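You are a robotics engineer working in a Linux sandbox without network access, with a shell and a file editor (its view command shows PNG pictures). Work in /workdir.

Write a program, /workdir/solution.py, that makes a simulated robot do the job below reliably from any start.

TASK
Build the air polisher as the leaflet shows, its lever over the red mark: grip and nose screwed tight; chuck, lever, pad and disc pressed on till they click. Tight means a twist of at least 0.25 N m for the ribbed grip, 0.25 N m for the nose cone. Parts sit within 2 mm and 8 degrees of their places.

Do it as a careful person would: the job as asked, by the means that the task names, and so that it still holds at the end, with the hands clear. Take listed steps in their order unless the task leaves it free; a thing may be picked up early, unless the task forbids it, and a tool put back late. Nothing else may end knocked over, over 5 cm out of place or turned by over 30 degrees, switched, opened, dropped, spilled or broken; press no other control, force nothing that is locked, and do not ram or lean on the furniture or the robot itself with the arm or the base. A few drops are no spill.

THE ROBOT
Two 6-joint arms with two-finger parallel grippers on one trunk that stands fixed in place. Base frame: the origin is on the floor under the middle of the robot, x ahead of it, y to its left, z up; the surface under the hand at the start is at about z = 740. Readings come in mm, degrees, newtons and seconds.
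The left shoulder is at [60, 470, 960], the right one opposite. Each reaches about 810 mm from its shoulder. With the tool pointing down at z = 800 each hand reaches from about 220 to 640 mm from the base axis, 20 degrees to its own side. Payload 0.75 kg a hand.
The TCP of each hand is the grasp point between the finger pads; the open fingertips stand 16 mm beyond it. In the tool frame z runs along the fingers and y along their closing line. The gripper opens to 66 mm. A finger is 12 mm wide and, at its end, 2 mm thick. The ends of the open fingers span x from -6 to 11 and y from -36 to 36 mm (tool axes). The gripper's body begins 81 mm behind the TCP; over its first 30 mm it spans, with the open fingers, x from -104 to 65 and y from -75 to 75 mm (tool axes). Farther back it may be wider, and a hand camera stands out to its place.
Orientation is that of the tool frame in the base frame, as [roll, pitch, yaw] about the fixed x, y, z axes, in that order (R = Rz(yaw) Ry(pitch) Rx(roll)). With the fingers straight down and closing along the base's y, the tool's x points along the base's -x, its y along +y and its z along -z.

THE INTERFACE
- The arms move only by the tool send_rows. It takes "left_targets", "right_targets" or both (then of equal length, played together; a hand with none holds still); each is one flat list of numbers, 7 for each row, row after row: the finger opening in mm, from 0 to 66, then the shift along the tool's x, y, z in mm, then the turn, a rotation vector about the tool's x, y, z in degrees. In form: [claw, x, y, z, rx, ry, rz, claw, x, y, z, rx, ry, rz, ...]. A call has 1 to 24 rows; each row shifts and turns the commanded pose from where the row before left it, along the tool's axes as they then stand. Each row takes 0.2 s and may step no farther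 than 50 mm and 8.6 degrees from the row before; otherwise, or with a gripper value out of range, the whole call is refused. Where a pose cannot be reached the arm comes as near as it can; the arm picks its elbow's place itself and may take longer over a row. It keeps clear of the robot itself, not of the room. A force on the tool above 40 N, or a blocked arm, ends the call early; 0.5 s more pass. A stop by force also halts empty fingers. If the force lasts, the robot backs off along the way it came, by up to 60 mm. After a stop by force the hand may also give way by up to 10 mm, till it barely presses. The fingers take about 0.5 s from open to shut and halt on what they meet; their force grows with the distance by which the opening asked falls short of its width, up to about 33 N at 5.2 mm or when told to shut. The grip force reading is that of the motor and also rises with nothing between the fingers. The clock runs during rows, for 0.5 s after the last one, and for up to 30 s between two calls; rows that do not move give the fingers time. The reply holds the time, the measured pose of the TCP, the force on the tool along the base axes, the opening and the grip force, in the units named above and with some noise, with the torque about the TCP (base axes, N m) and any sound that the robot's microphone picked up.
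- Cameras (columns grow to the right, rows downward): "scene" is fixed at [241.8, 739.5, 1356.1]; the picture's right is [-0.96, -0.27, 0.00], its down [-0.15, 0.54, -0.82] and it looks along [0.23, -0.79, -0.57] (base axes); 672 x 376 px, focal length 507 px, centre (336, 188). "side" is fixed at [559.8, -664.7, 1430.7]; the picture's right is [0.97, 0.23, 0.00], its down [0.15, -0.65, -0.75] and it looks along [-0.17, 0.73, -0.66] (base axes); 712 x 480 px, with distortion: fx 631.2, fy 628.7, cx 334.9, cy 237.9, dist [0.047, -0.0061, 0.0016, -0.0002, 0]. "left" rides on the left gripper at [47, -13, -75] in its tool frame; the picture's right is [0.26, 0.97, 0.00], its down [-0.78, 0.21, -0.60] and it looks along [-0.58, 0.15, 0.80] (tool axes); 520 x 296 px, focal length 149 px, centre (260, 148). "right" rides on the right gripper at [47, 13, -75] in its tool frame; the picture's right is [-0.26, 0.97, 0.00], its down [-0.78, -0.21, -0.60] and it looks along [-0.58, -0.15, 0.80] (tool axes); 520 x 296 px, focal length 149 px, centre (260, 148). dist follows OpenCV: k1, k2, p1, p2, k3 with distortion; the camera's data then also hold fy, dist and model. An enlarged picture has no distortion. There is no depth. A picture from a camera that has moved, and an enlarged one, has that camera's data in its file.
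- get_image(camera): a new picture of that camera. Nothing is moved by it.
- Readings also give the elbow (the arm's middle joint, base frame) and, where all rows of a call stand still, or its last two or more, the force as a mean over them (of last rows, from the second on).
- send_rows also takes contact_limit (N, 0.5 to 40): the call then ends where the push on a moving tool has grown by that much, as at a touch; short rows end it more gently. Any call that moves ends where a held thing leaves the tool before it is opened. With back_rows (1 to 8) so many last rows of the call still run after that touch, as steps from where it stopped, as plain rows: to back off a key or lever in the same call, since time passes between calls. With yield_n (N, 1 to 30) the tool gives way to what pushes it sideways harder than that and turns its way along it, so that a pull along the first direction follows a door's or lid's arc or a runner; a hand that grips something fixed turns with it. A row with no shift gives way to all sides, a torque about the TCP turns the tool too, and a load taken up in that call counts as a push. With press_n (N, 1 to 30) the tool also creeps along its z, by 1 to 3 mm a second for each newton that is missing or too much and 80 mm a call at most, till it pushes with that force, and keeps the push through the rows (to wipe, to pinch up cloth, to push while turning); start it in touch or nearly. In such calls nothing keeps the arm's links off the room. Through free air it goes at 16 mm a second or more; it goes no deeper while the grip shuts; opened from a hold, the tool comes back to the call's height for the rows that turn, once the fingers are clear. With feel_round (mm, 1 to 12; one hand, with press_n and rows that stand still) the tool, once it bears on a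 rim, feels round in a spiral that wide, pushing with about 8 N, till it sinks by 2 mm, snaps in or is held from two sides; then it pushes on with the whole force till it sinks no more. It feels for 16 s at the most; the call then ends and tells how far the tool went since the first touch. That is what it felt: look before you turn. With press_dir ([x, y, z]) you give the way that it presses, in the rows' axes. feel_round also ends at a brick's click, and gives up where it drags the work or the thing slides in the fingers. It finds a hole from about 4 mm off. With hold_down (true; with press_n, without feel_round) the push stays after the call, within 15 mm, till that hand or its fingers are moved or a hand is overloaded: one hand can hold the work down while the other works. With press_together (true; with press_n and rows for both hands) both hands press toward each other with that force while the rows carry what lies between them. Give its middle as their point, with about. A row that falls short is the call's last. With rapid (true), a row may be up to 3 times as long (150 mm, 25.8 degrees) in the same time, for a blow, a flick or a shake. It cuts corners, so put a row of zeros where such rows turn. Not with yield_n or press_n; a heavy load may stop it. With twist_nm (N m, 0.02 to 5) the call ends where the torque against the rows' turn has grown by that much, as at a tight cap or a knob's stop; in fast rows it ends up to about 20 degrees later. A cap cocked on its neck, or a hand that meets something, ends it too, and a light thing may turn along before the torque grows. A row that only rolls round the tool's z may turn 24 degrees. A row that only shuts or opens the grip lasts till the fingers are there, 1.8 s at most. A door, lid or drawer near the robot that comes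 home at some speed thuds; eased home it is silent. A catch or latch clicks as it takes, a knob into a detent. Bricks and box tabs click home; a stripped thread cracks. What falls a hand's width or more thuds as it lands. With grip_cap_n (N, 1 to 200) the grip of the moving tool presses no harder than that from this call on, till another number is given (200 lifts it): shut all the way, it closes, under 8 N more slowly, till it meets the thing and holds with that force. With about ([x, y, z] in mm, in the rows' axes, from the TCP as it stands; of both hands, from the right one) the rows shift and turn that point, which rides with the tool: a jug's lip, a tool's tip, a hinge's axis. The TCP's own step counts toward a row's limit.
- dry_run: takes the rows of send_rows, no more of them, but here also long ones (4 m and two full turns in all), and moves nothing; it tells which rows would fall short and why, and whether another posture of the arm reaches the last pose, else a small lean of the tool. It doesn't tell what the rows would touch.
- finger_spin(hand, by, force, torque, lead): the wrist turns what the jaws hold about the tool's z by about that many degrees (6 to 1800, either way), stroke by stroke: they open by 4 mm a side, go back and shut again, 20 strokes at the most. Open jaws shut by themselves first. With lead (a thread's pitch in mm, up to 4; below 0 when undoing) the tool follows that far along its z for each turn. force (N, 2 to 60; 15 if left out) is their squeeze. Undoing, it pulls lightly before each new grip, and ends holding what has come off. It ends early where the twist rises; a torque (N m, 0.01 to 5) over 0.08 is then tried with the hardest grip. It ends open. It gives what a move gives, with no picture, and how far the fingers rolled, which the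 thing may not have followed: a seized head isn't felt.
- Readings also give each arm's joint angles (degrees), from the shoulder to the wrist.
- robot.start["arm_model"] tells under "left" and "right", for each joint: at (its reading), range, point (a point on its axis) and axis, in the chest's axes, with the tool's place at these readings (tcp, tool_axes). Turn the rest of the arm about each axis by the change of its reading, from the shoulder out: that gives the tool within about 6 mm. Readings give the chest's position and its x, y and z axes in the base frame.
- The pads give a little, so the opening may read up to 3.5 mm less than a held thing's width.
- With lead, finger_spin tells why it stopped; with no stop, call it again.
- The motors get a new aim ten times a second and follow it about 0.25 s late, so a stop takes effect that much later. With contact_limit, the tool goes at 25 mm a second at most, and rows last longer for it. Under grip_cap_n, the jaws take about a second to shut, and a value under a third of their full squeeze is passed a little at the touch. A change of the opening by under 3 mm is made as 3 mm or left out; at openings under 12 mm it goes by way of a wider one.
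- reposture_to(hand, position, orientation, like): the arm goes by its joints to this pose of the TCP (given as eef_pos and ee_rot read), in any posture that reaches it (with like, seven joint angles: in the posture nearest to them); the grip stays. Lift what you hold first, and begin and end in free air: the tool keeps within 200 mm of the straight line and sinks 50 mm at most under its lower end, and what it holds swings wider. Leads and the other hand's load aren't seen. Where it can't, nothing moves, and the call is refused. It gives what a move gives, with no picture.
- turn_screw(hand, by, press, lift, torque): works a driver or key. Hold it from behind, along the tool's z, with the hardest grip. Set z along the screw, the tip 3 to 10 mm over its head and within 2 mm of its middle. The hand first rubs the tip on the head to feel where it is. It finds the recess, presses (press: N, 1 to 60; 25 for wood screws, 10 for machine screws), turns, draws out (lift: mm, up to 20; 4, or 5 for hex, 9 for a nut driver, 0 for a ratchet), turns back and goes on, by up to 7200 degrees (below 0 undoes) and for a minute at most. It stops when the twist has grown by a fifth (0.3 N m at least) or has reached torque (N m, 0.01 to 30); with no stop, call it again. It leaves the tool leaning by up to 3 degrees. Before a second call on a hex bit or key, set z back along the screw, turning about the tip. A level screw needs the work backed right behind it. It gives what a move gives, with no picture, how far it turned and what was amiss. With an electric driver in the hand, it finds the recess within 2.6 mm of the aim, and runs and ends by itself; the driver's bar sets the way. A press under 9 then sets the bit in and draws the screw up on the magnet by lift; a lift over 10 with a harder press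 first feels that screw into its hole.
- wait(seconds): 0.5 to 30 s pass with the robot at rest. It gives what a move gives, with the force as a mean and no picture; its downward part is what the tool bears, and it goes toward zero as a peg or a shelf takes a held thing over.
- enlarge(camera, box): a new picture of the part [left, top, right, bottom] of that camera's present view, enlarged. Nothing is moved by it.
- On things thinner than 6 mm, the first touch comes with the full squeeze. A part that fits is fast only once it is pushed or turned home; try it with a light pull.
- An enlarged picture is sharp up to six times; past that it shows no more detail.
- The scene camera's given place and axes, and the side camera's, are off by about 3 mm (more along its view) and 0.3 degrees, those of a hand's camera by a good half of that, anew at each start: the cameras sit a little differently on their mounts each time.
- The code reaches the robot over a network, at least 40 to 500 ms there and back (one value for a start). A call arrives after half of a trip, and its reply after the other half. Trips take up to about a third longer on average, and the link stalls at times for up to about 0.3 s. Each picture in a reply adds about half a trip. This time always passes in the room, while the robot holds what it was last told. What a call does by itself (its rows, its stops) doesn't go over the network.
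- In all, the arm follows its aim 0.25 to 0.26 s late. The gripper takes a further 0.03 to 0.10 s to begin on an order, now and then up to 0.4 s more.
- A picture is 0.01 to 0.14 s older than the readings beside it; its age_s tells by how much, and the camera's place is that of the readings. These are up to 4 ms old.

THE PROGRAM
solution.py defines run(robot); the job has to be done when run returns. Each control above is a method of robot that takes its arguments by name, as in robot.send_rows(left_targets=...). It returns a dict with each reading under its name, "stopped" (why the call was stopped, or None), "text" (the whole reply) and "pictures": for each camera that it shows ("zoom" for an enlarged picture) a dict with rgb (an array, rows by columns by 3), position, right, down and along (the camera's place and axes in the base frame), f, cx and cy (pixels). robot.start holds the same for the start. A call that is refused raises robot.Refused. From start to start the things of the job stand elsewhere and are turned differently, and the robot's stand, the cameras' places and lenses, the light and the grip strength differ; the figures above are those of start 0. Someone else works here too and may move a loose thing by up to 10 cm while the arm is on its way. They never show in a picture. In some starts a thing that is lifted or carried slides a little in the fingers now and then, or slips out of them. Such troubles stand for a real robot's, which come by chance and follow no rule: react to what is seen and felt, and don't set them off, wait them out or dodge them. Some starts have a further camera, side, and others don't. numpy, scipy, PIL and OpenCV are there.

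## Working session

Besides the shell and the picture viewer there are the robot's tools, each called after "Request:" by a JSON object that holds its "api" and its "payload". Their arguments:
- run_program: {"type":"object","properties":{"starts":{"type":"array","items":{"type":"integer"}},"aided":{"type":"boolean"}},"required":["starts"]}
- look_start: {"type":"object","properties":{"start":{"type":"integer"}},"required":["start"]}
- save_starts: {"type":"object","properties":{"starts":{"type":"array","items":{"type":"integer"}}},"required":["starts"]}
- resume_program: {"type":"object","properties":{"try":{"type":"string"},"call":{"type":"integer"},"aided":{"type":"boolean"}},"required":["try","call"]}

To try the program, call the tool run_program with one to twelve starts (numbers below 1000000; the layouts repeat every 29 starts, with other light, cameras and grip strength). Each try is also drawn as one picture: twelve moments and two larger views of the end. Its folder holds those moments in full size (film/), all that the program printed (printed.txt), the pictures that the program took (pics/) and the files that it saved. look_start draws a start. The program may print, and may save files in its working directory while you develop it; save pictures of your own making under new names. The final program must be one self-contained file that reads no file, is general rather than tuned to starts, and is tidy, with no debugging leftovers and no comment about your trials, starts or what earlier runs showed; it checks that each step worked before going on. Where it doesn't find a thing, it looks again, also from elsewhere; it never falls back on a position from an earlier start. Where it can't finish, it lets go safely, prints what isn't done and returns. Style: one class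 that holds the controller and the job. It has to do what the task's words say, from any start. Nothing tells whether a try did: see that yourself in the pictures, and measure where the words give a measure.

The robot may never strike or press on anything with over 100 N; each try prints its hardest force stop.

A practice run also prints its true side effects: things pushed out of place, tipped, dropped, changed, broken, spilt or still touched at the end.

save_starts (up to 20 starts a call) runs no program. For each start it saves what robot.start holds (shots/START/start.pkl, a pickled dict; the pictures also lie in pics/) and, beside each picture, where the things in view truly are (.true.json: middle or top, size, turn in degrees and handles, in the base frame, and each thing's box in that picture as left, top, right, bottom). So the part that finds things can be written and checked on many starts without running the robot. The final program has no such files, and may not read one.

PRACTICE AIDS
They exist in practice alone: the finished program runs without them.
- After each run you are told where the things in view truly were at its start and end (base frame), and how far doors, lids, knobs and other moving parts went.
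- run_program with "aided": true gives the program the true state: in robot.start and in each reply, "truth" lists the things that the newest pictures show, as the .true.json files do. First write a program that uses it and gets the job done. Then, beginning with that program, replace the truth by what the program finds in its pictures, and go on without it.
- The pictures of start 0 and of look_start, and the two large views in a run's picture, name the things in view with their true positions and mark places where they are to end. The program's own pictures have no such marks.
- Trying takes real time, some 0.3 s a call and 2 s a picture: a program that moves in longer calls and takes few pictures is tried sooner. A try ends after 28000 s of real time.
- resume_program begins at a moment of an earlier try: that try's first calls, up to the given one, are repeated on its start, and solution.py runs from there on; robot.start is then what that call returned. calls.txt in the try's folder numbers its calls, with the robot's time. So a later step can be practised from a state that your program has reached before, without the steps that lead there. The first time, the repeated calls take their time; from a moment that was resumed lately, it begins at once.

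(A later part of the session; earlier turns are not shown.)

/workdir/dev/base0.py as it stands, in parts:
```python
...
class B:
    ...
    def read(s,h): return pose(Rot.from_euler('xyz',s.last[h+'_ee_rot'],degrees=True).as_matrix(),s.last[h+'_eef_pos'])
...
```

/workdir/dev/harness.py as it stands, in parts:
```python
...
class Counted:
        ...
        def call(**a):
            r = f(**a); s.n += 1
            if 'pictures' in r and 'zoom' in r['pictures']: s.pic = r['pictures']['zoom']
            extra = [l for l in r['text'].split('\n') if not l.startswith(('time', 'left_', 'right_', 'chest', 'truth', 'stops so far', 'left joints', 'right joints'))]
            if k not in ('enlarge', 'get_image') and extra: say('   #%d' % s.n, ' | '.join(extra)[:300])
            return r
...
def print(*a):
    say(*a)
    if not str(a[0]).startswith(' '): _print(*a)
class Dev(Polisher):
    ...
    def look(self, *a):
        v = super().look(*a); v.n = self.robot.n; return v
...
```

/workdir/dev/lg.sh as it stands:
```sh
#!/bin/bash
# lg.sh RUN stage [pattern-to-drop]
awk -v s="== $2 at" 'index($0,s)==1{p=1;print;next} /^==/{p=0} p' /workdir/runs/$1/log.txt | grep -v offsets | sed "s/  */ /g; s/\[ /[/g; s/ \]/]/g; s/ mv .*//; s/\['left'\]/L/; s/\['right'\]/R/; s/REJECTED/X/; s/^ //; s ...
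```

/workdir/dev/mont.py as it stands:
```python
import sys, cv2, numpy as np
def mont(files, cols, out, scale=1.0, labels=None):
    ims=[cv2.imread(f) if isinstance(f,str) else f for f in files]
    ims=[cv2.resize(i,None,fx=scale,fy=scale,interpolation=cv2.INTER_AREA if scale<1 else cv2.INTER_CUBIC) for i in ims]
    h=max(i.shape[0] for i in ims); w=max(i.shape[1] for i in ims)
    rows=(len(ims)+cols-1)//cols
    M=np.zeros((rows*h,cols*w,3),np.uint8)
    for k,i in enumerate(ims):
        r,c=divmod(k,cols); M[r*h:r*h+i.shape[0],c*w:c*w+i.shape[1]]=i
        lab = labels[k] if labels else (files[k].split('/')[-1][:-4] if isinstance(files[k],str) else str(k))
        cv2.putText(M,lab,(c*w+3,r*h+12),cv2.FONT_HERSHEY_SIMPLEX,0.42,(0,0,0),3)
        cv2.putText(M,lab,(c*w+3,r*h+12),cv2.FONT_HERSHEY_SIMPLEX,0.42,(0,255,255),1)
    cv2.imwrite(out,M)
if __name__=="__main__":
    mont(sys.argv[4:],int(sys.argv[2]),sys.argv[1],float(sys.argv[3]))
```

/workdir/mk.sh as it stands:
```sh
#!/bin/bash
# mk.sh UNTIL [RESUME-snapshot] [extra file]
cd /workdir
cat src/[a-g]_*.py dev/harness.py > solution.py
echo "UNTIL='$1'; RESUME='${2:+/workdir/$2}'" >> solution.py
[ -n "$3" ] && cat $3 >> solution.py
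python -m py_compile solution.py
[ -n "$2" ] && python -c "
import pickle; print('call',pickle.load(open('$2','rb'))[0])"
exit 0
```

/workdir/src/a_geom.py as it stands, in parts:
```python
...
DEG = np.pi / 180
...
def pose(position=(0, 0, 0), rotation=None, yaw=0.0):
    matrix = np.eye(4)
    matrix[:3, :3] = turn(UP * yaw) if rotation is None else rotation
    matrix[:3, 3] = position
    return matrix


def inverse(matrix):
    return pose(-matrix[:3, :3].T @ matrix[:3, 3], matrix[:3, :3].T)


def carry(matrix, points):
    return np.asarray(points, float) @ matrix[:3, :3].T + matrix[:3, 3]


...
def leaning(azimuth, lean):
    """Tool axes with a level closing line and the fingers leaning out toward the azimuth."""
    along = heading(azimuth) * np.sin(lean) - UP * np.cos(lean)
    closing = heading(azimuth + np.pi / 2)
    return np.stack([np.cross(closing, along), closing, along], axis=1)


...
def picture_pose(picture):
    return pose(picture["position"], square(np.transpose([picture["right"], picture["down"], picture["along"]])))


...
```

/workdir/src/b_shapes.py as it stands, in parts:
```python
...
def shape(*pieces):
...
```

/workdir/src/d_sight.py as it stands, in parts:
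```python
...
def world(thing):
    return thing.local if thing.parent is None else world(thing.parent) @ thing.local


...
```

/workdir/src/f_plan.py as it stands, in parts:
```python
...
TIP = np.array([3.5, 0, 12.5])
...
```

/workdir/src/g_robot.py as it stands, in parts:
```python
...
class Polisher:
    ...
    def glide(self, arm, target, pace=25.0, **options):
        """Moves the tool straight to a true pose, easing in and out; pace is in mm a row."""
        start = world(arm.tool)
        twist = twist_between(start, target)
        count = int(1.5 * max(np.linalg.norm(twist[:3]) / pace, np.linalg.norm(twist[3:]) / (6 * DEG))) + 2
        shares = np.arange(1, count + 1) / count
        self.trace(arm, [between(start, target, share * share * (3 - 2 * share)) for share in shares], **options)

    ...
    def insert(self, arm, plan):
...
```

View /workdir/dev/m1.png

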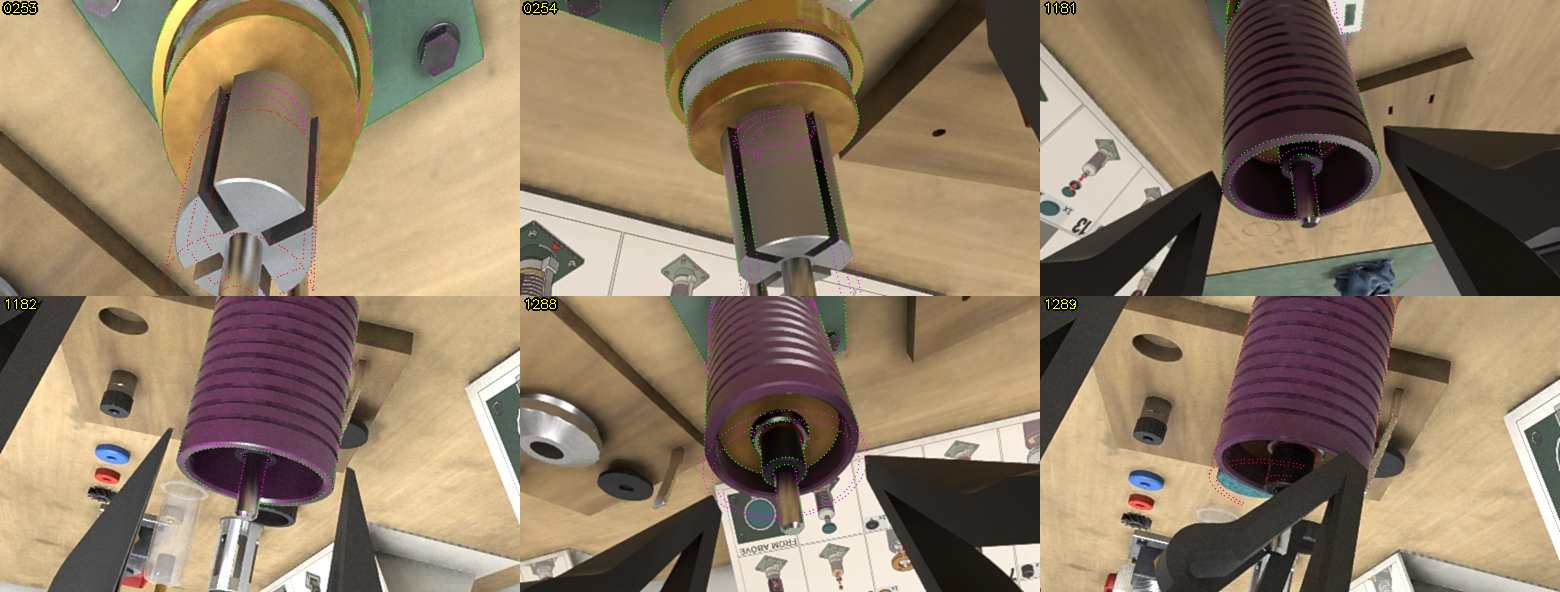

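```bash
cd /workdir; dev/lg.sh 030_start3 "vane 1" "^#[0-9]+ [lr] |settle|^ *\^|File|~" | tr '\n' ';' | sed 's/dip \(\[[^]]*\]\) \[[^]]*\]/\1/g; s/ n=[0-9]*//g' | cut -c1-2300; echo;  dev/lg.sh 030_start3 "cylinder" | grep -E "placed|down"; echo; dev/lg.sh 030_start9 "rotor turn" "^ *\^|File|~" | tr '\n' ';' | cut -c1-600; grep -E "red|rotor off|placed vane" runs/030_start9/log.txt | sed 's/\([0-9]\.[0-9][0-9]\)[0-9]*/\1/g; s/  */ /g'| tr '\n' ';'
```

```text
== vane 1 at call 300, time 382, real 427;rotor off by -44.32560519520351;#307 R pin+5 0.40;#307 R rotor 0.55;grip #314 0.0 7.5 13.3;grip #317 28 27.5 0.1;#318 R pin+5 0.47;#319 L pin+5 0.45;rotor off by 0.21965651139813047;#324 L left board+5 0.46;#324 L vane 1 0.37;#326 L left board,vane 2,vane 3 0.53;#326 L vane 1 0.49;grip #333 0.0 1.8 32.9;#338 L pin+6 0.46;#339 R pin+5 0.52;#338 L vane 1 0.40;#339 R vane 1 0.78;#341 L pin+6 0.42;#342 R pin+4 0.49;#341 L vane 1 0.39;#342 R vane 1 0.70;[0.58 -0.47 0.25];[0.55 -0.62 0.27];missed;#350 L pin+6 0.48;#351 R pin+5 0.52;#350 L vane 1 0.43;#351 R vane 1 0.68;[-0.18 -0.62 0.7];[0.25 -0.92 0.63];missed;#361 L pin+6 0.50;#362 R pin+5 0.53;#361 L vane 1 0.47;#362 R vane 1 0.62;[1.36 -1.83 0.79];[1.16 -1.52 0.7];missed;#370 L pin+6 0.52;#371 R pin+5 0.53;#370 L vane 1 0.52;#371 R vane 1 0.58;[1.6 -0.9 1.4];[1.32 -0.58 1.32];[1.22 -0.2 1.54];[1.3 -0.42 1.56];missed;#381 L pin+6 0.50;#382 R pin+5 0.54;#381 L vane 1 0.50;#382 R vane 1 0.65;[0.86 -1.21 0.95];[0.63 -1.15 0.86];[0.33 -0.89 0.9];missed;#390 L pin+6 0.50;#391 R pin+5 0.53;#390 L vane 1 0.45;#391 R vane 1 0.65;[2.01 -1.87 0.74];[1.81 -1.67 0.75];missed;#399 L pin+6 0.50;#400 R pin+5 0.53;#399 L vane 1 0.45;#400 R vane 1 0.67;[1.08 0.29 0.88];[1.13 -0. 0.9];[1.03 -0.04 0.75];missed;#410 L pin+6 0.51;#411 R pin+5 0.54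;#410 L vane 1 0.45;#411 R vane 1 0.67;[1.47 -1.44 0.93];[1.32 -1.41 0.94];[0.85 -1.6 0.76];missed;#419 L pin+6 0.50;#420 R pin+5 0.54;#419 L vane 1 0.47;#420 R vane 1 0.66;[1.85 -0.64 0.7];[1.88 -0.74 0.73];missed;#431 L pin+6 0.50;#432 R pin+5 0.53;#431 L vane 1 0.49;#432 R vane 1 0.68;[1. -0.59 0.76];[0.68 -0.43 0.8];missed;#439 L pin+6 0.51;#440 R pin+5 0.54;#439 L vane 1 0.50;#440 R vane 1 0.67;[1.62 -1.88 0.96];[1.39 -1.77 0.92];[1.75 -1.95 0.85];missed;#451 L pin+6 0.50;#452 R pin+5 0.53;#451 L vane 1 0.47;#452 R vane 1 0.67;[0.81 0.34 0.91];[1.07 0.04 0.97];[1.04 -0.04 0.92];[1.37 -0.23 0.95];missed;#461 L pin+6 0.51;#462 R pin+5 0.54;#461 L vane 1 0.52;#462 R vane 1 0.68;vane 1: the vane 1 does not go onto the rotor;#468 L pin+6 0.46;#469 R pin+5 0.54;#468 L vane 1 0.41;#469 R vane 1 0.70;#471 L pin+6 0.46;#472 R pin+5 0.53;#471 L vane 1 0.43;#472 R vane 1 0.65;[1.82 -1.38 1.14];[1.4 -1.1 1.04];[1.34 -1.08 0.97];[0.95 -0.81 1.03];missed;#483

down [3.81 0.99 40.08] [6.9, -7.0, 6.6]
placed cylinder [0.54 -0.53 0.42] [0.91 -0.93 3.27]

== rotor turn at call 621, time 882, real 1139;rotor off by -43.73228637119127;#629 R pin+5 n=449 0.43;#629 R rotor n=88 0.17 X;FAILED in rotor turn ile "solution.py", line 1595, in <lambda>;stages.append(("rotor turn", lambda: self.turn_rotor(yaw_of(world(self.things["tail"])), np.pi / 2, ;self.close_on(arm, plan, inverse(world(rotor)) @ grasp);raise Trouble(f"the {plan.name} is not where it was seen");<run_path>.Trouble: the rotor is not where it was seen;;done ['vane 4'] calls 629 real 1147;
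 rotor off by -29.85; rotor off by 0.96; red 0.20 0.00; rotor off by -90.49; rotor off by -45.92; rotor off by 0.94; red 0.21 0.05; rotor off by -89.22; rotor off by -44.68; rotor off by 0.40; red 0.21 0.00; rotor off by -89.01; rotor off by -44.39; rotor off by -0.30; red 0.20 0.00; rotor off by -43.73;
```

```bash
cd /workdir; python dev/mont.py dev/m1.png 2 0.75 runs/030_start3/ov/0318.jpg runs/030_start3/ov/0350.jpg runs/030_start3/ov/0351.jpg runs/030_start9/ov/0629.jpg
```

```text
(no output)
```

View /workdir/dev/m1.png

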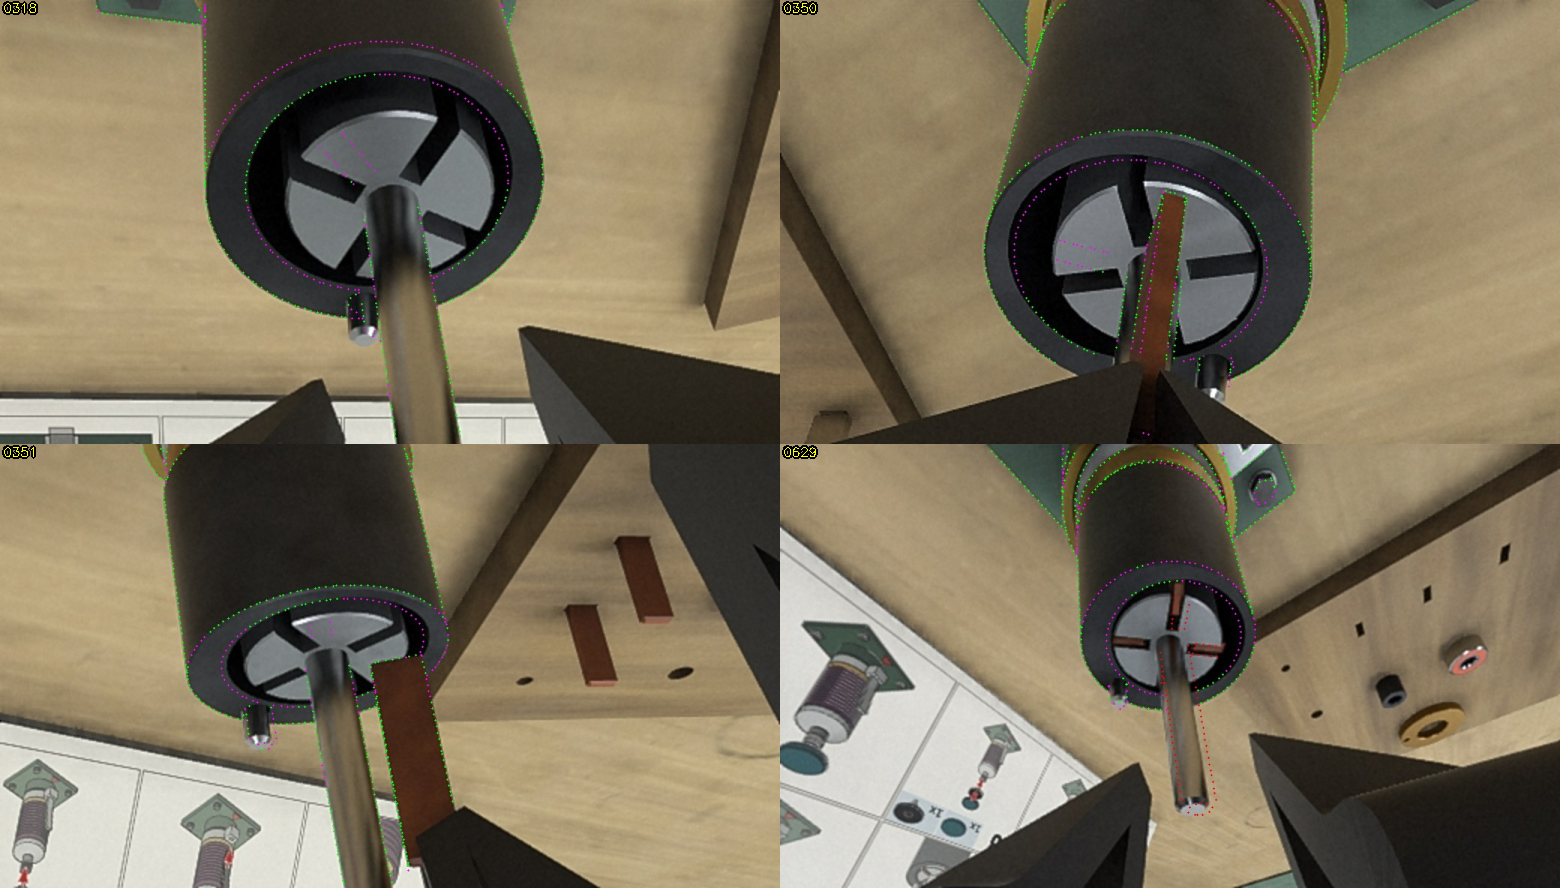

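```bash
cd /workdir; grep -B6 "^FAILED" runs/030_start3/log.txt | sed 's/  */ /g' | cut -c1-230; for s in 1 2 5 6 8 9 12; do echo -n "$s: "; grep -E "^   down|^== " runs/030_start$s/log.txt | sed 's/ at call.*//; s/   down //; s/\] .*/]/; s/  */ /g; s/\[ /[/; s/\(\.[0-9]\)[0-9]*/\1/g' | tr '\n' ' ' | sed 's/== //g; s/survey //' | cut -c1-700; echo; done;  for s in 1 2 5 6 8 9 12; do echo -n "$s: ";  awk '/^==/{if(n)printf "%s:%d ",name,n; name=$2 $3; sub(/at$/,"",name); n=0} /missed/{n++}' runs/030_start$s/log.txt; echo; done
```

```text
 steer #541 l [ 1.09 -1.38 3.95] -> [ 1.52 -1.77 3.88] mv [-0. -0.03 0.13 -0.3 ] lag [-0.05 -0.52 1.54 -0.77] band [-2.39 -0.06 -0.69] [ 0.19 1. -0.21]
 dip [ 1.01 -0.79 0.68] [3.8, -4.3, 7.3]
 missed
 steer #542 l [ 0.05 -0.14 -9.32] -> [ 0.85 -0.7 1.52] mv [-0.02 0.21 -2.7 3.09] lag [ 0.08 -0.24 0.02 -0.14] band [-2.4 -0.05 -0.69] [ 0.18 1.01 -0.22]
 steer #543 l [ 1.43 -1.33 6.52] -> [0.24 0.05 1.41] mv [ 0.01 -0.02 0.97 -0.75] lag [-0.07 -0.83 1.01 -0.74] band [-2.39 -0.05 -0.69] [ 0.18 1.01 -0.21]
 settle True 2 calls [0.24 0.05 1.41]
FAILED in vane 1 
1: tail [-0.0 0.6 0.8] lower bearing [-0.3 -0.3 0.4] ring [0.3 0.4 0.4] pin [0.7 -0.8 -0.3 ] lower plate [-0.0 -0.5 0.6] rotor [0.9 -0.1 0.7] cylinder [0.5 0.0 1.3] vane 1 [0.4 0.0 13.0] vane 2 [-0.5 0.2 11.9] vane 3 [0.1 -0.0 13.3] vane 4 [-1.6 0.1 14.4 ] rotor turn upper plate [0.6 0.5 0.9] upper bearing [0.3 0.4 3.4] spacer [-0.0 0.0 2.2] grip [1.4 1.4 21.5] 

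2: tail [0.4 0.3 0.4] lower bearing [0.1 0.2 0.5] ring [0.8 0.2 1.3] pin [0.8 -0.4 2.3] lower plate [-0.1 -1.0 0.7] rotor [-0.2 -0.0 0.4] cylinder [0.9 -0.7 28.0] vane 1 [-0.6 -0.6 11.2] vane 2 [0.2 -0.1 13.8] vane 3 [-0.6 -0.2 11.7] vane 4 [-0.4 0.0 13.2] rotor turn upper plate [0.4 -0.6 0.7] upper bearing [-0.5 -0.1 3.9] spacer [-0.1 -0.7 0.8] grip [0.9 -0.1 5.0] nose [0.3 -0.3 3.8] lever [0.9 0.9 2.8] chuck [1.0 -0.9 0.6] pad [0.5 0.0 1.7] disc [-0.4 -0.3 1.6] withdraw 

5: tail [-0.0 -0.2 0.9] lower bearing [0.5 -1.0 2.3] [1.6 -1.5 1.2] [0.5 0.0 2.2] ring [-0.7 -1.1 0.9] pin [-0.1 0.4 0.0] lower plate [0.6 -1.2 0.9] rotor [0.1 -0.1 0.5] cylinder [-0.1 0.0 0.9] vane 1 [-0.6 0.2 10.8] vane 2 [0.1 -0.2 13.0] vane 3 [-1.3 -0.2 13.2] vane 4 [-1.3 0.2 13.1] rotor turn upper plate [-0.2 0.5 0.6 ] upper bearing [0.0 -0.0 4.4] spacer [0.1 0.3 1.3] grip [1.0 -0.0 4.7] nose [0.5 -0.3 3.2] lever [0.3 0.9 4.0] chuck [0.7 -0.4 0.4] pad [0.3 0.3 1.4] disc [0.1 -0.4 1.1] withdraw 

6: tail [-0.6 0.0 0.9] lower bearing [-0.3 -0.1 1.2] ring [-0.0 0.4 1.0] pin [-0.2 -0.2 0.7] lower plate [0.3 -0.2 0.6] rotor [-0.1 -0.1 0.0] cylinder [0.0 1.0 1.3] vane 1 [-0.9 0.0 11.8] vane 2 [0.4 0.0 13.3] vane 3 [0.7 -0.3 13.5] vane 4 [-0.6 -0.3 14.2] rotor turn upper plate [-0.1 -0.5 0.6] upper bearing [0.0 -0.8 5.0] spacer [-0.1 -0.6 1.4] grip [0.3 -0.1 5.5] nose [-0.7 -0.1 3.7] lever 

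8: tail [0.1 0.4 0.4] lower bearing [0.5 -0.3 1.1] ring [0.7 0.0 0.9] pin [-0.0 0.2 -0.0] lower plate [0.6 -0.5 0.6] rotor [-0.2 0.1 0.2] cylinder [0.4 -1.4 0.6] vane 1 [0.5 -0.0 14.4] vane 2 [-0.0 -0.0 12.8] vane 3 [1.8 0.1 22.7] vane 4 [0.3 -0.5 13.3] rotor turn upper plate [0.6 -0.7 0.4] upper bearing [0.4 -0.2 4.3] spacer [0.1 0.0 1.7] grip [1.3 0.8 5.0] nose [0.8 0.0 4.1] lever [1.5 0.7 4.2] chuck [-0.1 0.0 1.8] pad [1.2 -0.3 2.6] disc [-0.0 -0.1 2.1] withdraw 

9: tail [0.7 0.4 0.5 ] lower bearing [0.3 -0.5 1.3] [0.1 -0.2 1.1 ] ring [0.7 0.1 0.1] pin [0.1 -0.1 0.7] lower plate [1.4 -1.3 0.2] rotor [1.1 -0.4 0.2] cylinder [1.3 0.0 0.9] vane 1 [-1.1 -0.2 14.6] vane 2 [0.0 0.0 13.0] vane 3 [0.8 -0.2 14.6] vane 4 [-1.1 -0.2 8.8] rotor turn 

12: tail [0.5 -0.2 0.0] lower bearing [0.3 -0.6 1.6] ring [1.1 1.0 0.5] pin [-0.1 -0.4 -0.3] lower plate [0.4 -0.5 0.4] rotor [0.2 -1.1 0.5] cylinder [2.6 -0.7 39.8] [0.6 -1.3 0.1] [1.1 -1.7 0.3] [1.5 -0.7 0.3] vane 1 [-1.4 -0.3 13.1] vane 2 [-0.2 -0.5 12.4] vane 3 [1.5 -0.2 13.5] vane 4 [0.0 -0.2 13.8] rotor turn upper plate [0.1 -0.3 0.9] upper bearing [0.2 -0.3 3.4] spacer [1.7 -2.5 13.9] grip [1.3 0.5 5.5] nose [0.8 0.1 4.5] lever [1.3 0.7 4.2] chuck [0.6 -0.2 1.5] pad [-0.0 -0.1 2.0] disc [-0.0 -0.4 1.8] withdraw 

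1: ring:1 pin:1 rotor:24 cylinder:1 upperplate:1 spacer:1 
2: pin:1 lowerplate:1 vane4:1 upperbearing:1 lever:4 disc:1 
5: lowerbearing:1 grip:1 pad:1 
6: vane4:1 
8: upperplate:1 
9: lowerplate:1 cylinder:1 
12: tail:1 grip:2 chuck:1 
```

```bash
cd /workdir; for x in "5:lower bearing" "9:lower bearing" "12:cylinder" "1:upper bearing"; do s=${x%%:*}; dev/lg.sh 030_start$s "${x#*:}" | grep -E -B2 "^placed|not where" | grep -v "^--" | sed 's/ n=[0-9]*//'| tr '\n' ';'; echo; done; for s in 5 8 12; do dev/lg.sh 030_start$s lever | sed -n '/^down/,$p' | grep -vE "^grip #|settle" | sed 's/ n=[0-9]*//' | tr '\n' ';' | cut -c1-1100; echo; done
```

```text
#98 L lower bearing 0.33;#99 R lower bearing 0.13 X;placed lower bearing [2.16 -2.14 1.3] [-0.19 -0.25 -39.65];#112 L lower bearing 0.26;#113 R lower bearing 0.16 X;placed lower bearing [1.88 -1.86 1.59] [-0.16 -0.38 -39.65];#133 L lower bearing 0.53;#134 R lower bearing 0.63;placed lower bearing [-0.13 0.08 0.38] [-0.27 -0.29 -39.89];
#83 L lower bearing 0.37;#84 R lower bearing 0.21 X;placed lower bearing [1.81 -1.53 0.87] [-0.39 -0.28 46.04];#99 L lower bearing 0.50;#100 R lower bearing 0.55;placed lower bearing [-0.09 0.3 0.41] [-0.3 -0.1 45.78];
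#323 L cylinder 0.43;#324 R cylinder 0.42;placed cylinder [1.17 -1.16 0.13] [1.95 -0.49 -0.];#340 L cylinder 0.47;#341 R cylinder 0.57;placed cylinder [0.98 -1.92 0.33] [0.46 0.57 1.];#359 L cylinder 0.50;#360 R cylinder 0.57;placed cylinder [1.51 -0.68 0.33] [0.41 0.67 0.51];#381 L cylinder 0.50;#382 R cylinder 0.59;placed cylinder [1.29 -0.4 0.39] [0.39 0.68 0.26];
#1003 L left board,spacer 0.66;#1003 L upper bearing 0.01 X;upper bearing: the upper bearing is not where it was seen;#1074 L upper bearing 0.63;#1075 R upper bearing 0.65;placed upper bearing [0.26 0.38 -0.14] [0.31 -0.26 14.81];
down [0.3 0.94 4.05] [-6.4, -11.6, 5.2];press 6 [-0.67 -1.62 -3.3] [3.2, 5.6, 6.7];#1169 heard: snap;press 12 [-0.94 -1.68 -5.83] [-5.9, -6.8, 14.2];#1171 R tail+3 0.46;#1172 L tail+3 0.48;#1171 R lever 0.47;#1172 L lever 0.56;#1173 r [0.28 1.29 -0.06] -> [-0.04 0.91 -0.17];#1174 r [-0.04 0.91 -0.17] -> [0.2 -0.23 1.32];#1179 R tail+4 0.58;#1180 L ring,grip,nose 0.51;#1179 R lever 0.57;#1180 L lever 0.50;placed lever [-0.19 -0.9 0.82] [-1.39 -2.17 -1.51];

down [1.56 0.7 4.24] [-10.2, -14.4, 6.5];press 6 [-0.16 -0.89 -1.2] [5.4, 9.2, 11.7];press 12 [-0.45 -1.34 -2.] [-1.4, -0.3, 12.5];press 18 [-0.58 -1.59 -2.41] [-0.7, 1.1, 18.9];#1153 R tail+4 0.50;#1154 L ring,grip,nose 0.47;#1153 R lever 0.49;#1154 L lever 0.41;placed lever [1.42 -0.72 0.27] [-1.17 1.47 0.69];#1159 R tail+5 0.37;#1160 L ring+3 0.46;#1161 r [1.47 1.12 8.27] -> [0.77 0.79 1.26];#1162 r [0.77 0.79 1.26] -> [0.76 0.79 1.26];#1163 r [0.76 0.79 1.26] -> [0.29 -0.06 0.88];#1164 r [0.63 0.44 5.38] -> [0.97 -0.28 5.45];#1165 r [0.97 -0.28 3.55] -> [1.11 0.65 3.43];press 6 [-0.86 0.36 -1.53] [-0.4, 2.1, 12.2];#1167 heard: snap;press 12 [-3.07 -1.57 -5.7] [-5.1, -6.3, 13.5];#1171 R tail+5 0.42;#1172 L ring+3 0.38;placed lever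 [1.71 -0.88 -0.92] [0.83 1.27 0.45];

down [1.37 0.78 4.28] [-9.3, -13.2, 5.8];press 6 [-0.11 -0.71 -2.51] [4.2, 5.8, 6.5];#1258 heard: snap;press 12 [-0.88 -1.45 -5.2] [2.3, 5.9, 16.4];#1260 R tail+3 0.47;#1261 L tail+3 0.44;#1260 R lever 0.45;#1261 L lever 0.37;#1262 r [1.07 1.34 0.01] -> [0.21 0.08 0.26];#1267 R tail+4 0.54;#1268 L ring,grip,nose 0.44;#1267 R lever 0.58;#1268 L lever 0.44;placed lever [-0.07 -1.3 1.73] [-0.75 -1.59 -1.45];
```

```bash
cd /workdir; python dev/mont.py dev/m1.png 3 0.5 runs/030_start5/ov/0098.jpg runs/030_start5/ov/0099.jpg runs/030_start1/ov/1003.jpg runs/030_start12/ov/0381.jpg runs/030_start12/ov/0382.jpg runs/030_start12/ov/1268.jpg runs/030_start8/ov/1171.jpg runs/030_start8/ov/1172.jpg runs/030_start12/ov/1267.jpg; dev/lg.sh 030_start1 "upper bearing" "^#[0-9]+ [lr] |settle" | head -22 | tr '\n' ';'
```

```text
== upper bearing at call 997, time 1259, real 2354;#1001 L left board,spacer n=171 0.47;#1001 L upper bearing n=89 0.53;#1003 L left board,spacer n=25 0.66;#1003 L upper bearing n=229 0.01 X;upper bearing: the upper bearing is not where it was seen;grip #1005 36 35.9 0.0;grip #1007 66.0 65.9 0.0;#1010 L left board,spacer n=168 0.47;#1010 L upper bearing n=88 0.01 X;#1012 L left board,spacer n=161 0.28;#1017 L left board,spacer n=223 0.53;#1022 L left board,spacer n=160 0.37;#1024 L upper bearing n=214 0.59;#1030 L upper bearing n=88 0.54;#1032 L upper bearing n=227 0.66;grip #1035 0.0 20.0 33.1;#1040 L pin+7 n=322 0.45;#1041 R pin+3 n=200 0.58;#1040 L upper bearing n=110 0.52;#1041 R upper bearing n=35 0.64;#1043 L pin+3 n=178 0.48;
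```

View /workdir/dev/m1.png

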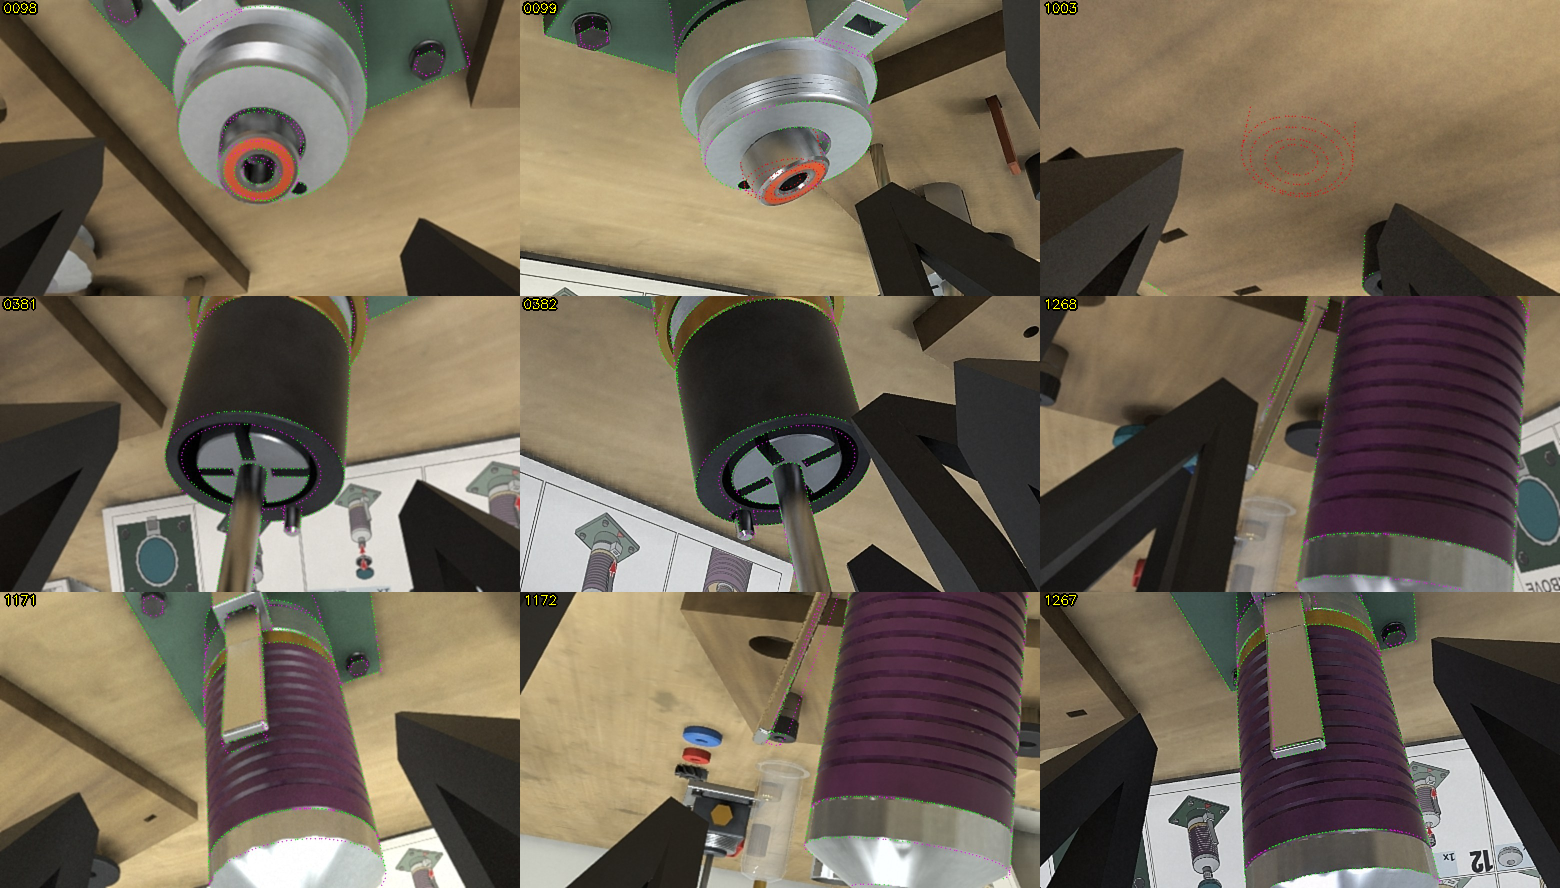

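```bash
cd /workdir; cat > dev/x1.py <<'E'
def AFTER(job):
    L, R = job.arms['left'], job.arms['right']
    out = []
    job.glide(L, pose((330, 200, 1000), leaning(-80*DEG, 50*DEG)))
    for az, lean, roll in ((0, 5, 0), (45, 5, 0), (90, 5, 0), (135, 5, 0), (180, 5, 0), (90, 80, 0)):
        P = pose((340, -110, 880), leaning(90*DEG, lean*DEG)) @ pose(yaw=-(az-90)*DEG) if lean < 50 else pose((340, 0, 930), leaning(90*DEG, lean*DEG))
        job.glide(R, P)
        v = job.look(L, carry(world(R.tool), (0, 0, -90)), 330)
        rec = [dict(rgb=v.rgb, f=v.f, centre=v.centre, camera=world(v.camera), tool=world(R.tool))]
        for cam, size in (('scene', (672, 376)), ('side', (712, 480))):
            p0 = job.robot.start['pictures'].get(cam) or job.start0.get(cam)
            if p0 is None: continue
            c = carry(inverse(picture_pose(p0)), carry(world(R.tool), (0, 0, -90))); u = c[:2] / c[2] * p0['f'] + (p0['cx'], p0['cy'])
            h = 150 * p0['f'] / c[2]; w = h * size[0] / size[1]
            u = np.clip(u, (w, h), np.array(size) - (w, h))
            p = job.call('enlarge', camera=cam, box=[float(x) for x in (u[0]-w, u[1]-h, u[0]+w, u[1]+h)])['pictures']['zoom']
            rec.append(dict(rgb=p['rgb'], f=p['f'], centre=np.array([p['cx'], p['cy']]) - .5, camera=picture_pose(p), tool=world(R.tool)))
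        out.append(rec); pickle.dump(out, open('hand.pkl', 'wb'))
    job.glide(L, pose((340, 60, 930), leaning(-90*DEG, 60*DEG)))
    for gap in (60, 40, 25, 12):
        L.claw = R.claw = 10
        job.glide(R, pose(carry(world(L.tool), TIP) - (0, gap, 0), leaning(90*DEG, 60*DEG)) @ pose(-TIP))
        print('gap', gap, carry(world(L.tool), TIP) - carry(world(R.tool), TIP), job.reply['right_wrist_force'], job.reply['stopped'])
E
./mk.sh survey "" dev/x1.py; ls runs/030_start6/pics/*side* runs/030_start1/pics/*side*
```

```text
runs/030_start1/pics/000_side.json
runs/030_start1/pics/000_side.png
runs/030_start6/pics/000_side.json
runs/030_start6/pics/000_side.png
```

Request:
{"api": "run_program", "payload": {"starts": [6]}}

```text
start 6: the program ran to its end; ended at 58 s after 42 calls; force stops 0; side effects: none; picture: runs/031_start6/film.png
truly, at the start (base frame, mm): tail head middle [431.0, -137.0, 771.0], turned -70.0 degrees; exhaust ring middle [474.0, -270.0, 760.0], turned -70.0 degrees; locating pin middle [596.0, 161.0, 779.0], turned -82.0 degrees; ball bearing middle [436.0, 197.0, 762.0], turned -82.0 degrees; end plate middle [428.0, 271.0, 760.0], turned -82.0 degrees; ball bearing middle [489.0, 205.0, 762.0], turned -82.0 degrees; end plate middle [501.0, 281.0, 760.0], turned -82.0 degrees; motor cylinder middle [576.0, 291.0, 776.0], turned -82.0 degrees; rotor middle [584.0, 218.0, 796.0], turned -82.0 degrees; vane middle [443.0, 140.0, 765.0], turned -82.0 degrees; vane middle [479.0, 145.0, 765.0], turned -82.0 degrees; vane middle [515.0, 150.0, 765.0], turned -82.0 degrees; vane middle [550.0, 154.0, 765.0], turned -82.0 degrees; shaft spacer middle [535.0, 211.0, 764.0], turned -82.0 degrees; ribbed grip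 middle [615.0, -215.0, 794.0], turned -70.0 degrees; nose cone middle [523.0, -146.0, 771.0], turned -70.0 degrees
truly, at the end (base frame, mm): tail head middle [431.0, -137.0, 771.0], turned -70.0 degrees; exhaust ring middle [474.0, -270.0, 760.0], turned -70.0 degrees; locating pin middle [596.0, 161.0, 779.0], turned -82.0 degrees; ball bearing middle [436.0, 197.0, 762.0], turned -82.0 degrees; end plate middle [428.0, 271.0, 760.0], turned -82.0 degrees; ball bearing middle [489.0, 205.0, 762.0], turned -82.0 degrees; end plate middle [501.0, 281.0, 760.0], turned -82.0 degrees; motor cylinder middle [576.0, 291.0, 776.0], turned -82.0 degrees; rotor middle [584.0, 218.0, 796.0], turned -82.0 degrees; vane middle [443.0, 140.0, 765.0], turned -82.0 degrees; vane middle [479.0, 145.0, 765.0], turned -82.0 degrees; vane middle [515.0, 150.0, 765.0], turned -82.0 degrees; vane middle [550.0, 154.0, 765.0], turned -82.0 degrees; shaft spacer middle [535.0, 211.0, 764.0], turned -82.0 degrees; ribbed grip middle [615.0, -215.0, 794.0], turned -70.0 degrees; nose cone middle [523.0, -146.0, 771.0], turned -70.0 degrees
gap 60 [ 0.07 59.33  1.69] [-0.2, -1.2, -2.4] None
gap 40 [ 0.94 40.19  1.55] [-3.0, -4.9, 0.7] None
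gap 25 [ 0.59 25.17  0.3 ] [-2.5, -5.2, 0.7] None
gap 12 [ 0.57 12.09  0.58] [-3.7, -5.4, 1.0] None
done ['survey'] calls 42 real 51
```

```bash
cd /workdir; cat > dev/hand.py <<'E'
import sys, pickle, numpy as np, cv2
sys.path.insert(0,'dev'); from mont import mont
ns={}; exec(''.join(open('src/'+f).read() for f in ('a_geom.py','b_shapes.py','c_parts.py')),ns); globals().update(ns)
R=pickle.load(open('runs/031_start6/hand.pkl','rb'))
ims=[]
def draw(r,planes):
    im=np.clip((r['rgb'][...,::-1]/255.)**.55*255,0,255).astype(np.uint8); k=620/im.shape[1]; im=cv2.resize(im,None,fx=k,fy=k,interpolation=cv2.INTER_CUBIC)
    def px(p):
        c=carry(inverse(r['camera'])@r['tool'],p); return tuple(int(x) for x in ((c[:2]/c[2]*r['f']+r['centre'])*k))
    for b,col in planes:
        x0,x1,y0,y1,z0,z1=b; C=[(x,y,z) for x in (x0,x1) for y in (y0,y1) for z in (z0,z1)]
        for i in range(8):
            for j in (1,2,4):
                if i^j>i: cv2.line(im,px(C[i]),px(C[i^j]),col,1,cv2.LINE_AA)
    cv2.line(im,px((0,0,0)),px((30,0,0)),(0,0,255),2); cv2.line(im,px((0,0,0)),px((0,30,0)),(0,255,0),2)
    return im
boxes=eval(sys.argv[2]); cols=[(0,255,255),(255,128,0),(255,0,255),(0,255,0),(0,0,255)]
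for a,b in eval(sys.argv[1]): ims.append(draw(R[a][b],list(zip(boxes,cols))))
mont(ims,3,'dev/m1.png',0.85)
E
python dev/hand.py "[(0,0),(2,0),(4,0),(1,1),(3,1),(5,0)]" "[(-104,65,-75,75,-111,-81)]"
```

```text
(no output)
```

View /workdir/dev/m1.png

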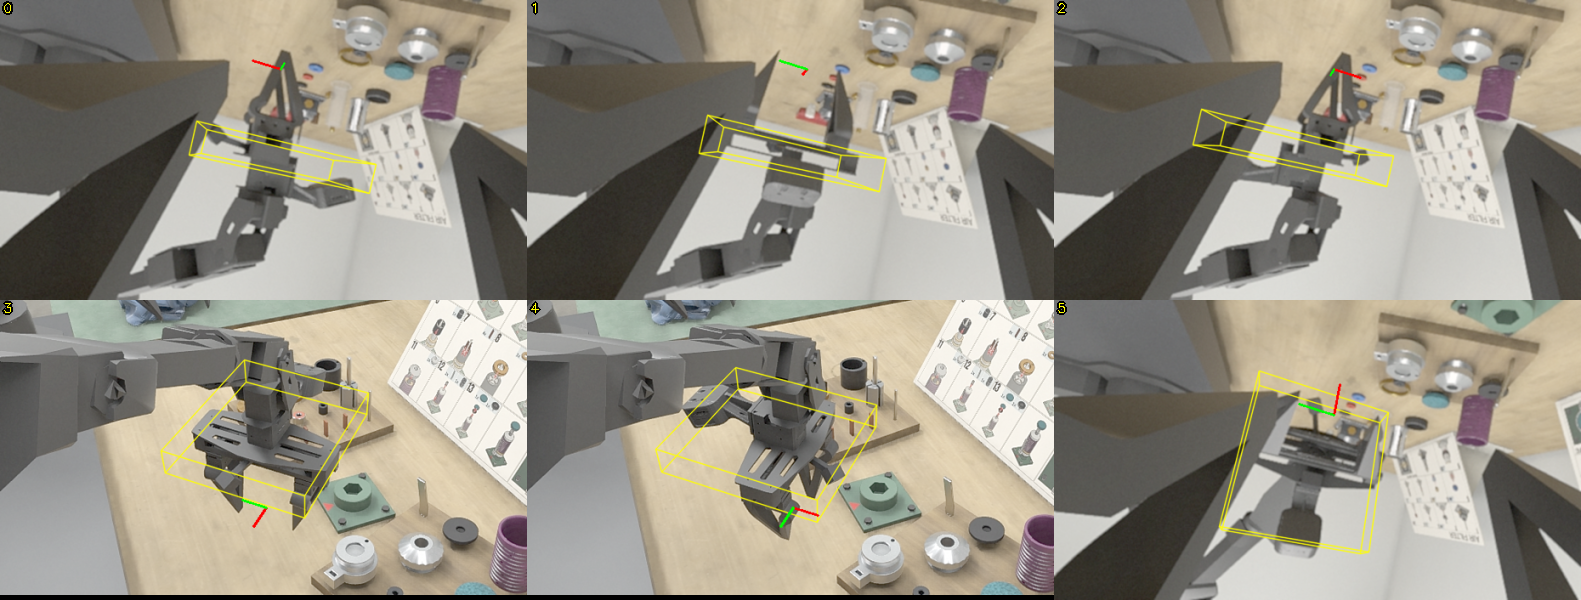

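```bash
cd /workdir; sed -i 's/k=620/k=900/; s/mont(ims,3,.dev.m1.png.,0.85)/mont([i[40:440,200:720] for i in ims],3,"dev\/m1.png",1)/' dev/hand.py; python dev/hand.py "[(0,0),(2,0),(4,0),(1,1),(3,1),(5,0)]" "[(-33,33,-75,75,-98,-72),(-30,28,-30,30,-200,-98),(-104,-28,-27,27,-135,-95),(28,65,-24,24,-98,-68)]"
```

```text
(no output)
```

View /workdir/dev/m1.png

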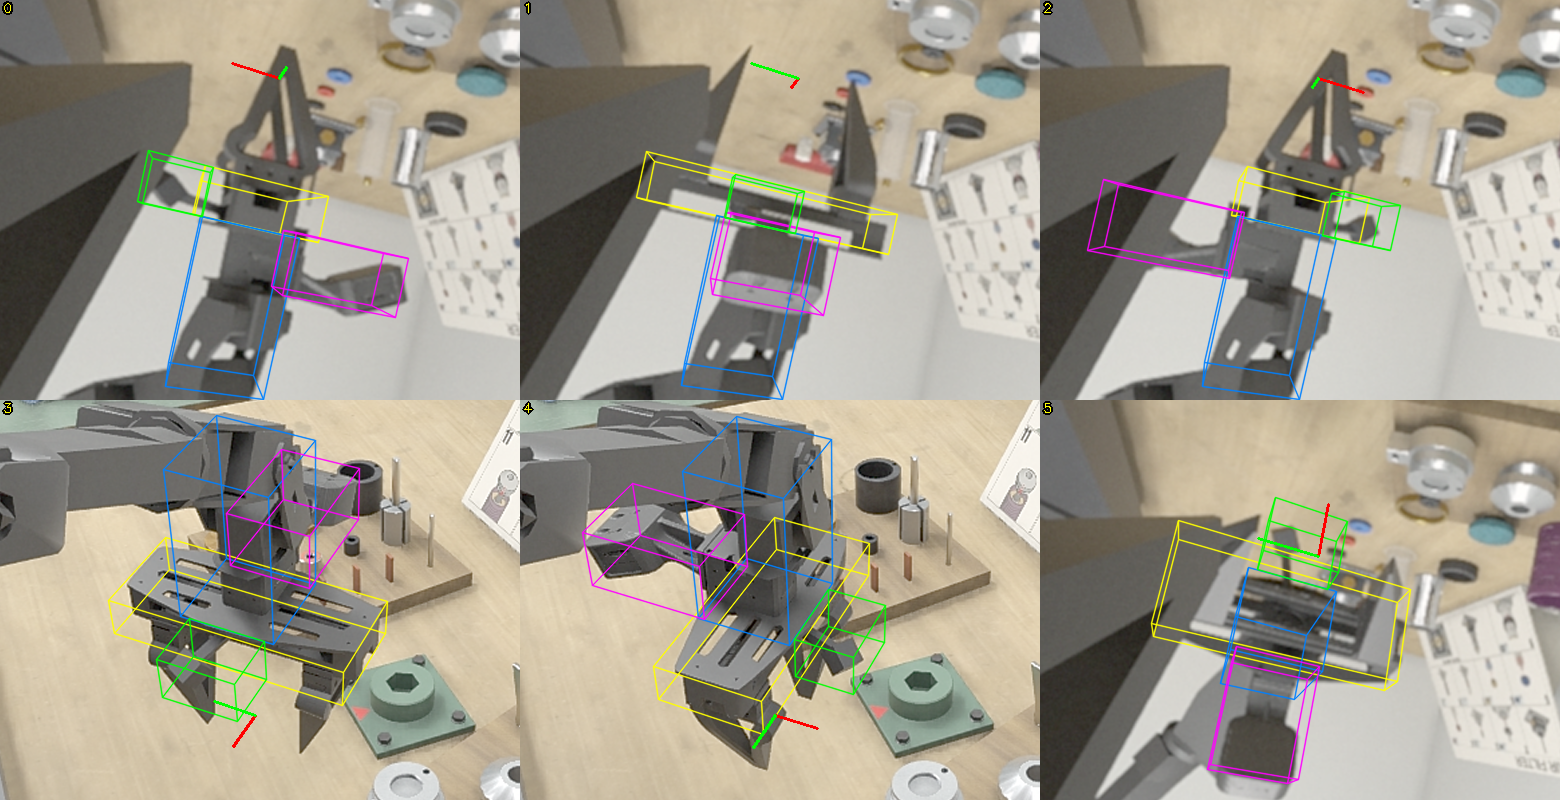

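```bash
cd /workdir; python - <<'E'
import json,glob
f=sorted(glob.glob('shots/1/pics/*scene.true.json'))[0]
d=json.load(open(f))
d=d if isinstance(d,list) else d.get('things',d)
print(type(d), len(d))
for t in d:
    if 'vane' in json.dumps(t) or 'lever' in json.dumps(t): print(json.dumps(t)[:420]); 
E
cat dev/reach.py | head -50
```

```text
<class 'list'> 16
{"name": "vane", "centre": [376.0, 99.0, 765.0], "size": [9.0, 3.0, 39.0], "yaw": -81.0, "tilt": 0, "foot_top_z": [745.0, 784.0], "box": [351, 246, 355, 262]}
{"name": "vane", "centre": [412.0, 105.0, 765.0], "size": [9.0, 3.0, 39.0], "yaw": -81.0, "tilt": 0, "foot_top_z": [745.0, 784.0], "box": [331, 242, 334, 258]}
{"name": "vane", "centre": [447.0, 110.0, 765.0], "size": [9.0, 3.0, 39.0], "yaw": -81.0, "tilt": 0, "foot_top_z": [745.0, 784.0], "box": [311, 239, 315, 254]}
{"name": "vane", "centre": [483.0, 116.0, 765.0], "size": [9.0, 3.0, 39.0], "yaw": -81.0, "tilt": 0, "foot_top_z": [745.0, 784.0], "box": [292, 235, 296, 250]}
import glob,pickle,json,sys
exec(''.join(open(f).read() for f in sorted(glob.glob('/workdir/src/[a-g]_*.py'))))
np.set_printoptions(precision=0,suppress=True,linewidth=300)
for s in range(20):
    st=pickle.load(open(f'/workdir/shots/{s}/start.pkl','rb'))
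    T={}
    for f in glob.glob(f'/workdir/shots/{s}/pics/*.true.json'):
        for t in json.load(open(f))['things']: T[t['name']]=t
    job=Polisher(SimpleNamespace(start=st))
    lv=spread(1,1)
    for hand,(n,k) in dict(left=('rotor','rotor'),right=('nose cone','nose')).items():
        yaw=(T[n]['yaw']+90)*DEG; c=np.array([*T[n]['centre'][:2],756.])-pose(yaw=yaw)[:3,:3]@np.array([*BOARDS[hand][k][1:3],0])
        b=job.add(hand+' board','board',pose(c,yaw=yaw),None,lv)
        for name,(kind,x,y,z,yw) in BOARDS[hand].items(): job.add(name,kind,pose((x,y,z),yaw=yw*DEG),b,lv)
    L,R=(job.things[h+' board'].local for h in SIDES); yaw=(yaw_of(L)+yaw_of(R))/2
    c=(L[:3,3]+R[:3,3])/2+pose(yaw=yaw)[:3,:3]@np.array([63+float(sys.argv[1]),2,-16])
    c=np.array([495.,0,740]); yaw=0
    fx=job.add('fixture','fixture',pose(c,yaw=yaw),None,lv)
    out=[]
    for name,plan in STEPS.items():
        if 'vane' in name:
            r=job.things['rotor']; job.hand_over(r,r.parent,lv,pose(world(r)[:3,3],yaw=job.bearing(job.arms['left'],c)-yaw_of(plan.seat)))
        try:
            arm,g=job.choose_grasp(plan); P=world(job.things[name]); lean=180-tilt_of(g)/DEG
            seat=job.seat_of(plan); y=yaw_of(seat) if plan.keyed else job.bearing(arm,c)-azimuth_of(g)
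            s1,s2,s3=job.strain(arm,P@g),job.strain(arm,pose(seat[:3,3],yaw=y)@g),job.strain(arm,pose(seat[:3,3]+UP*45,yaw=y)@g)
            o='%s %s%d'%(name,arm.hand[0],round(lean))
            if plan.screwed: a,b=job.stroke_of(arm,plan,lean*DEG); o+=' stroke %d'%round((a-b)/DEG)
            if max(s1,s2,s3)>3 or plan.screwed or name not in BOARDS[arm.hand]: out.append(o+' (%.0f %.0f %.0f)'%(s1,s2,s3))
        except Trouble as e: out.append(str(e).upper())
        job.hand_over(job.things[name],job.things[plan.base],lv,job.seat_of(plan))
    print(s,L[:2,3],R[:2,3],round(yaw_of(L)/DEG),round(yaw_of(R)/DEG),'; '.join(out))
```

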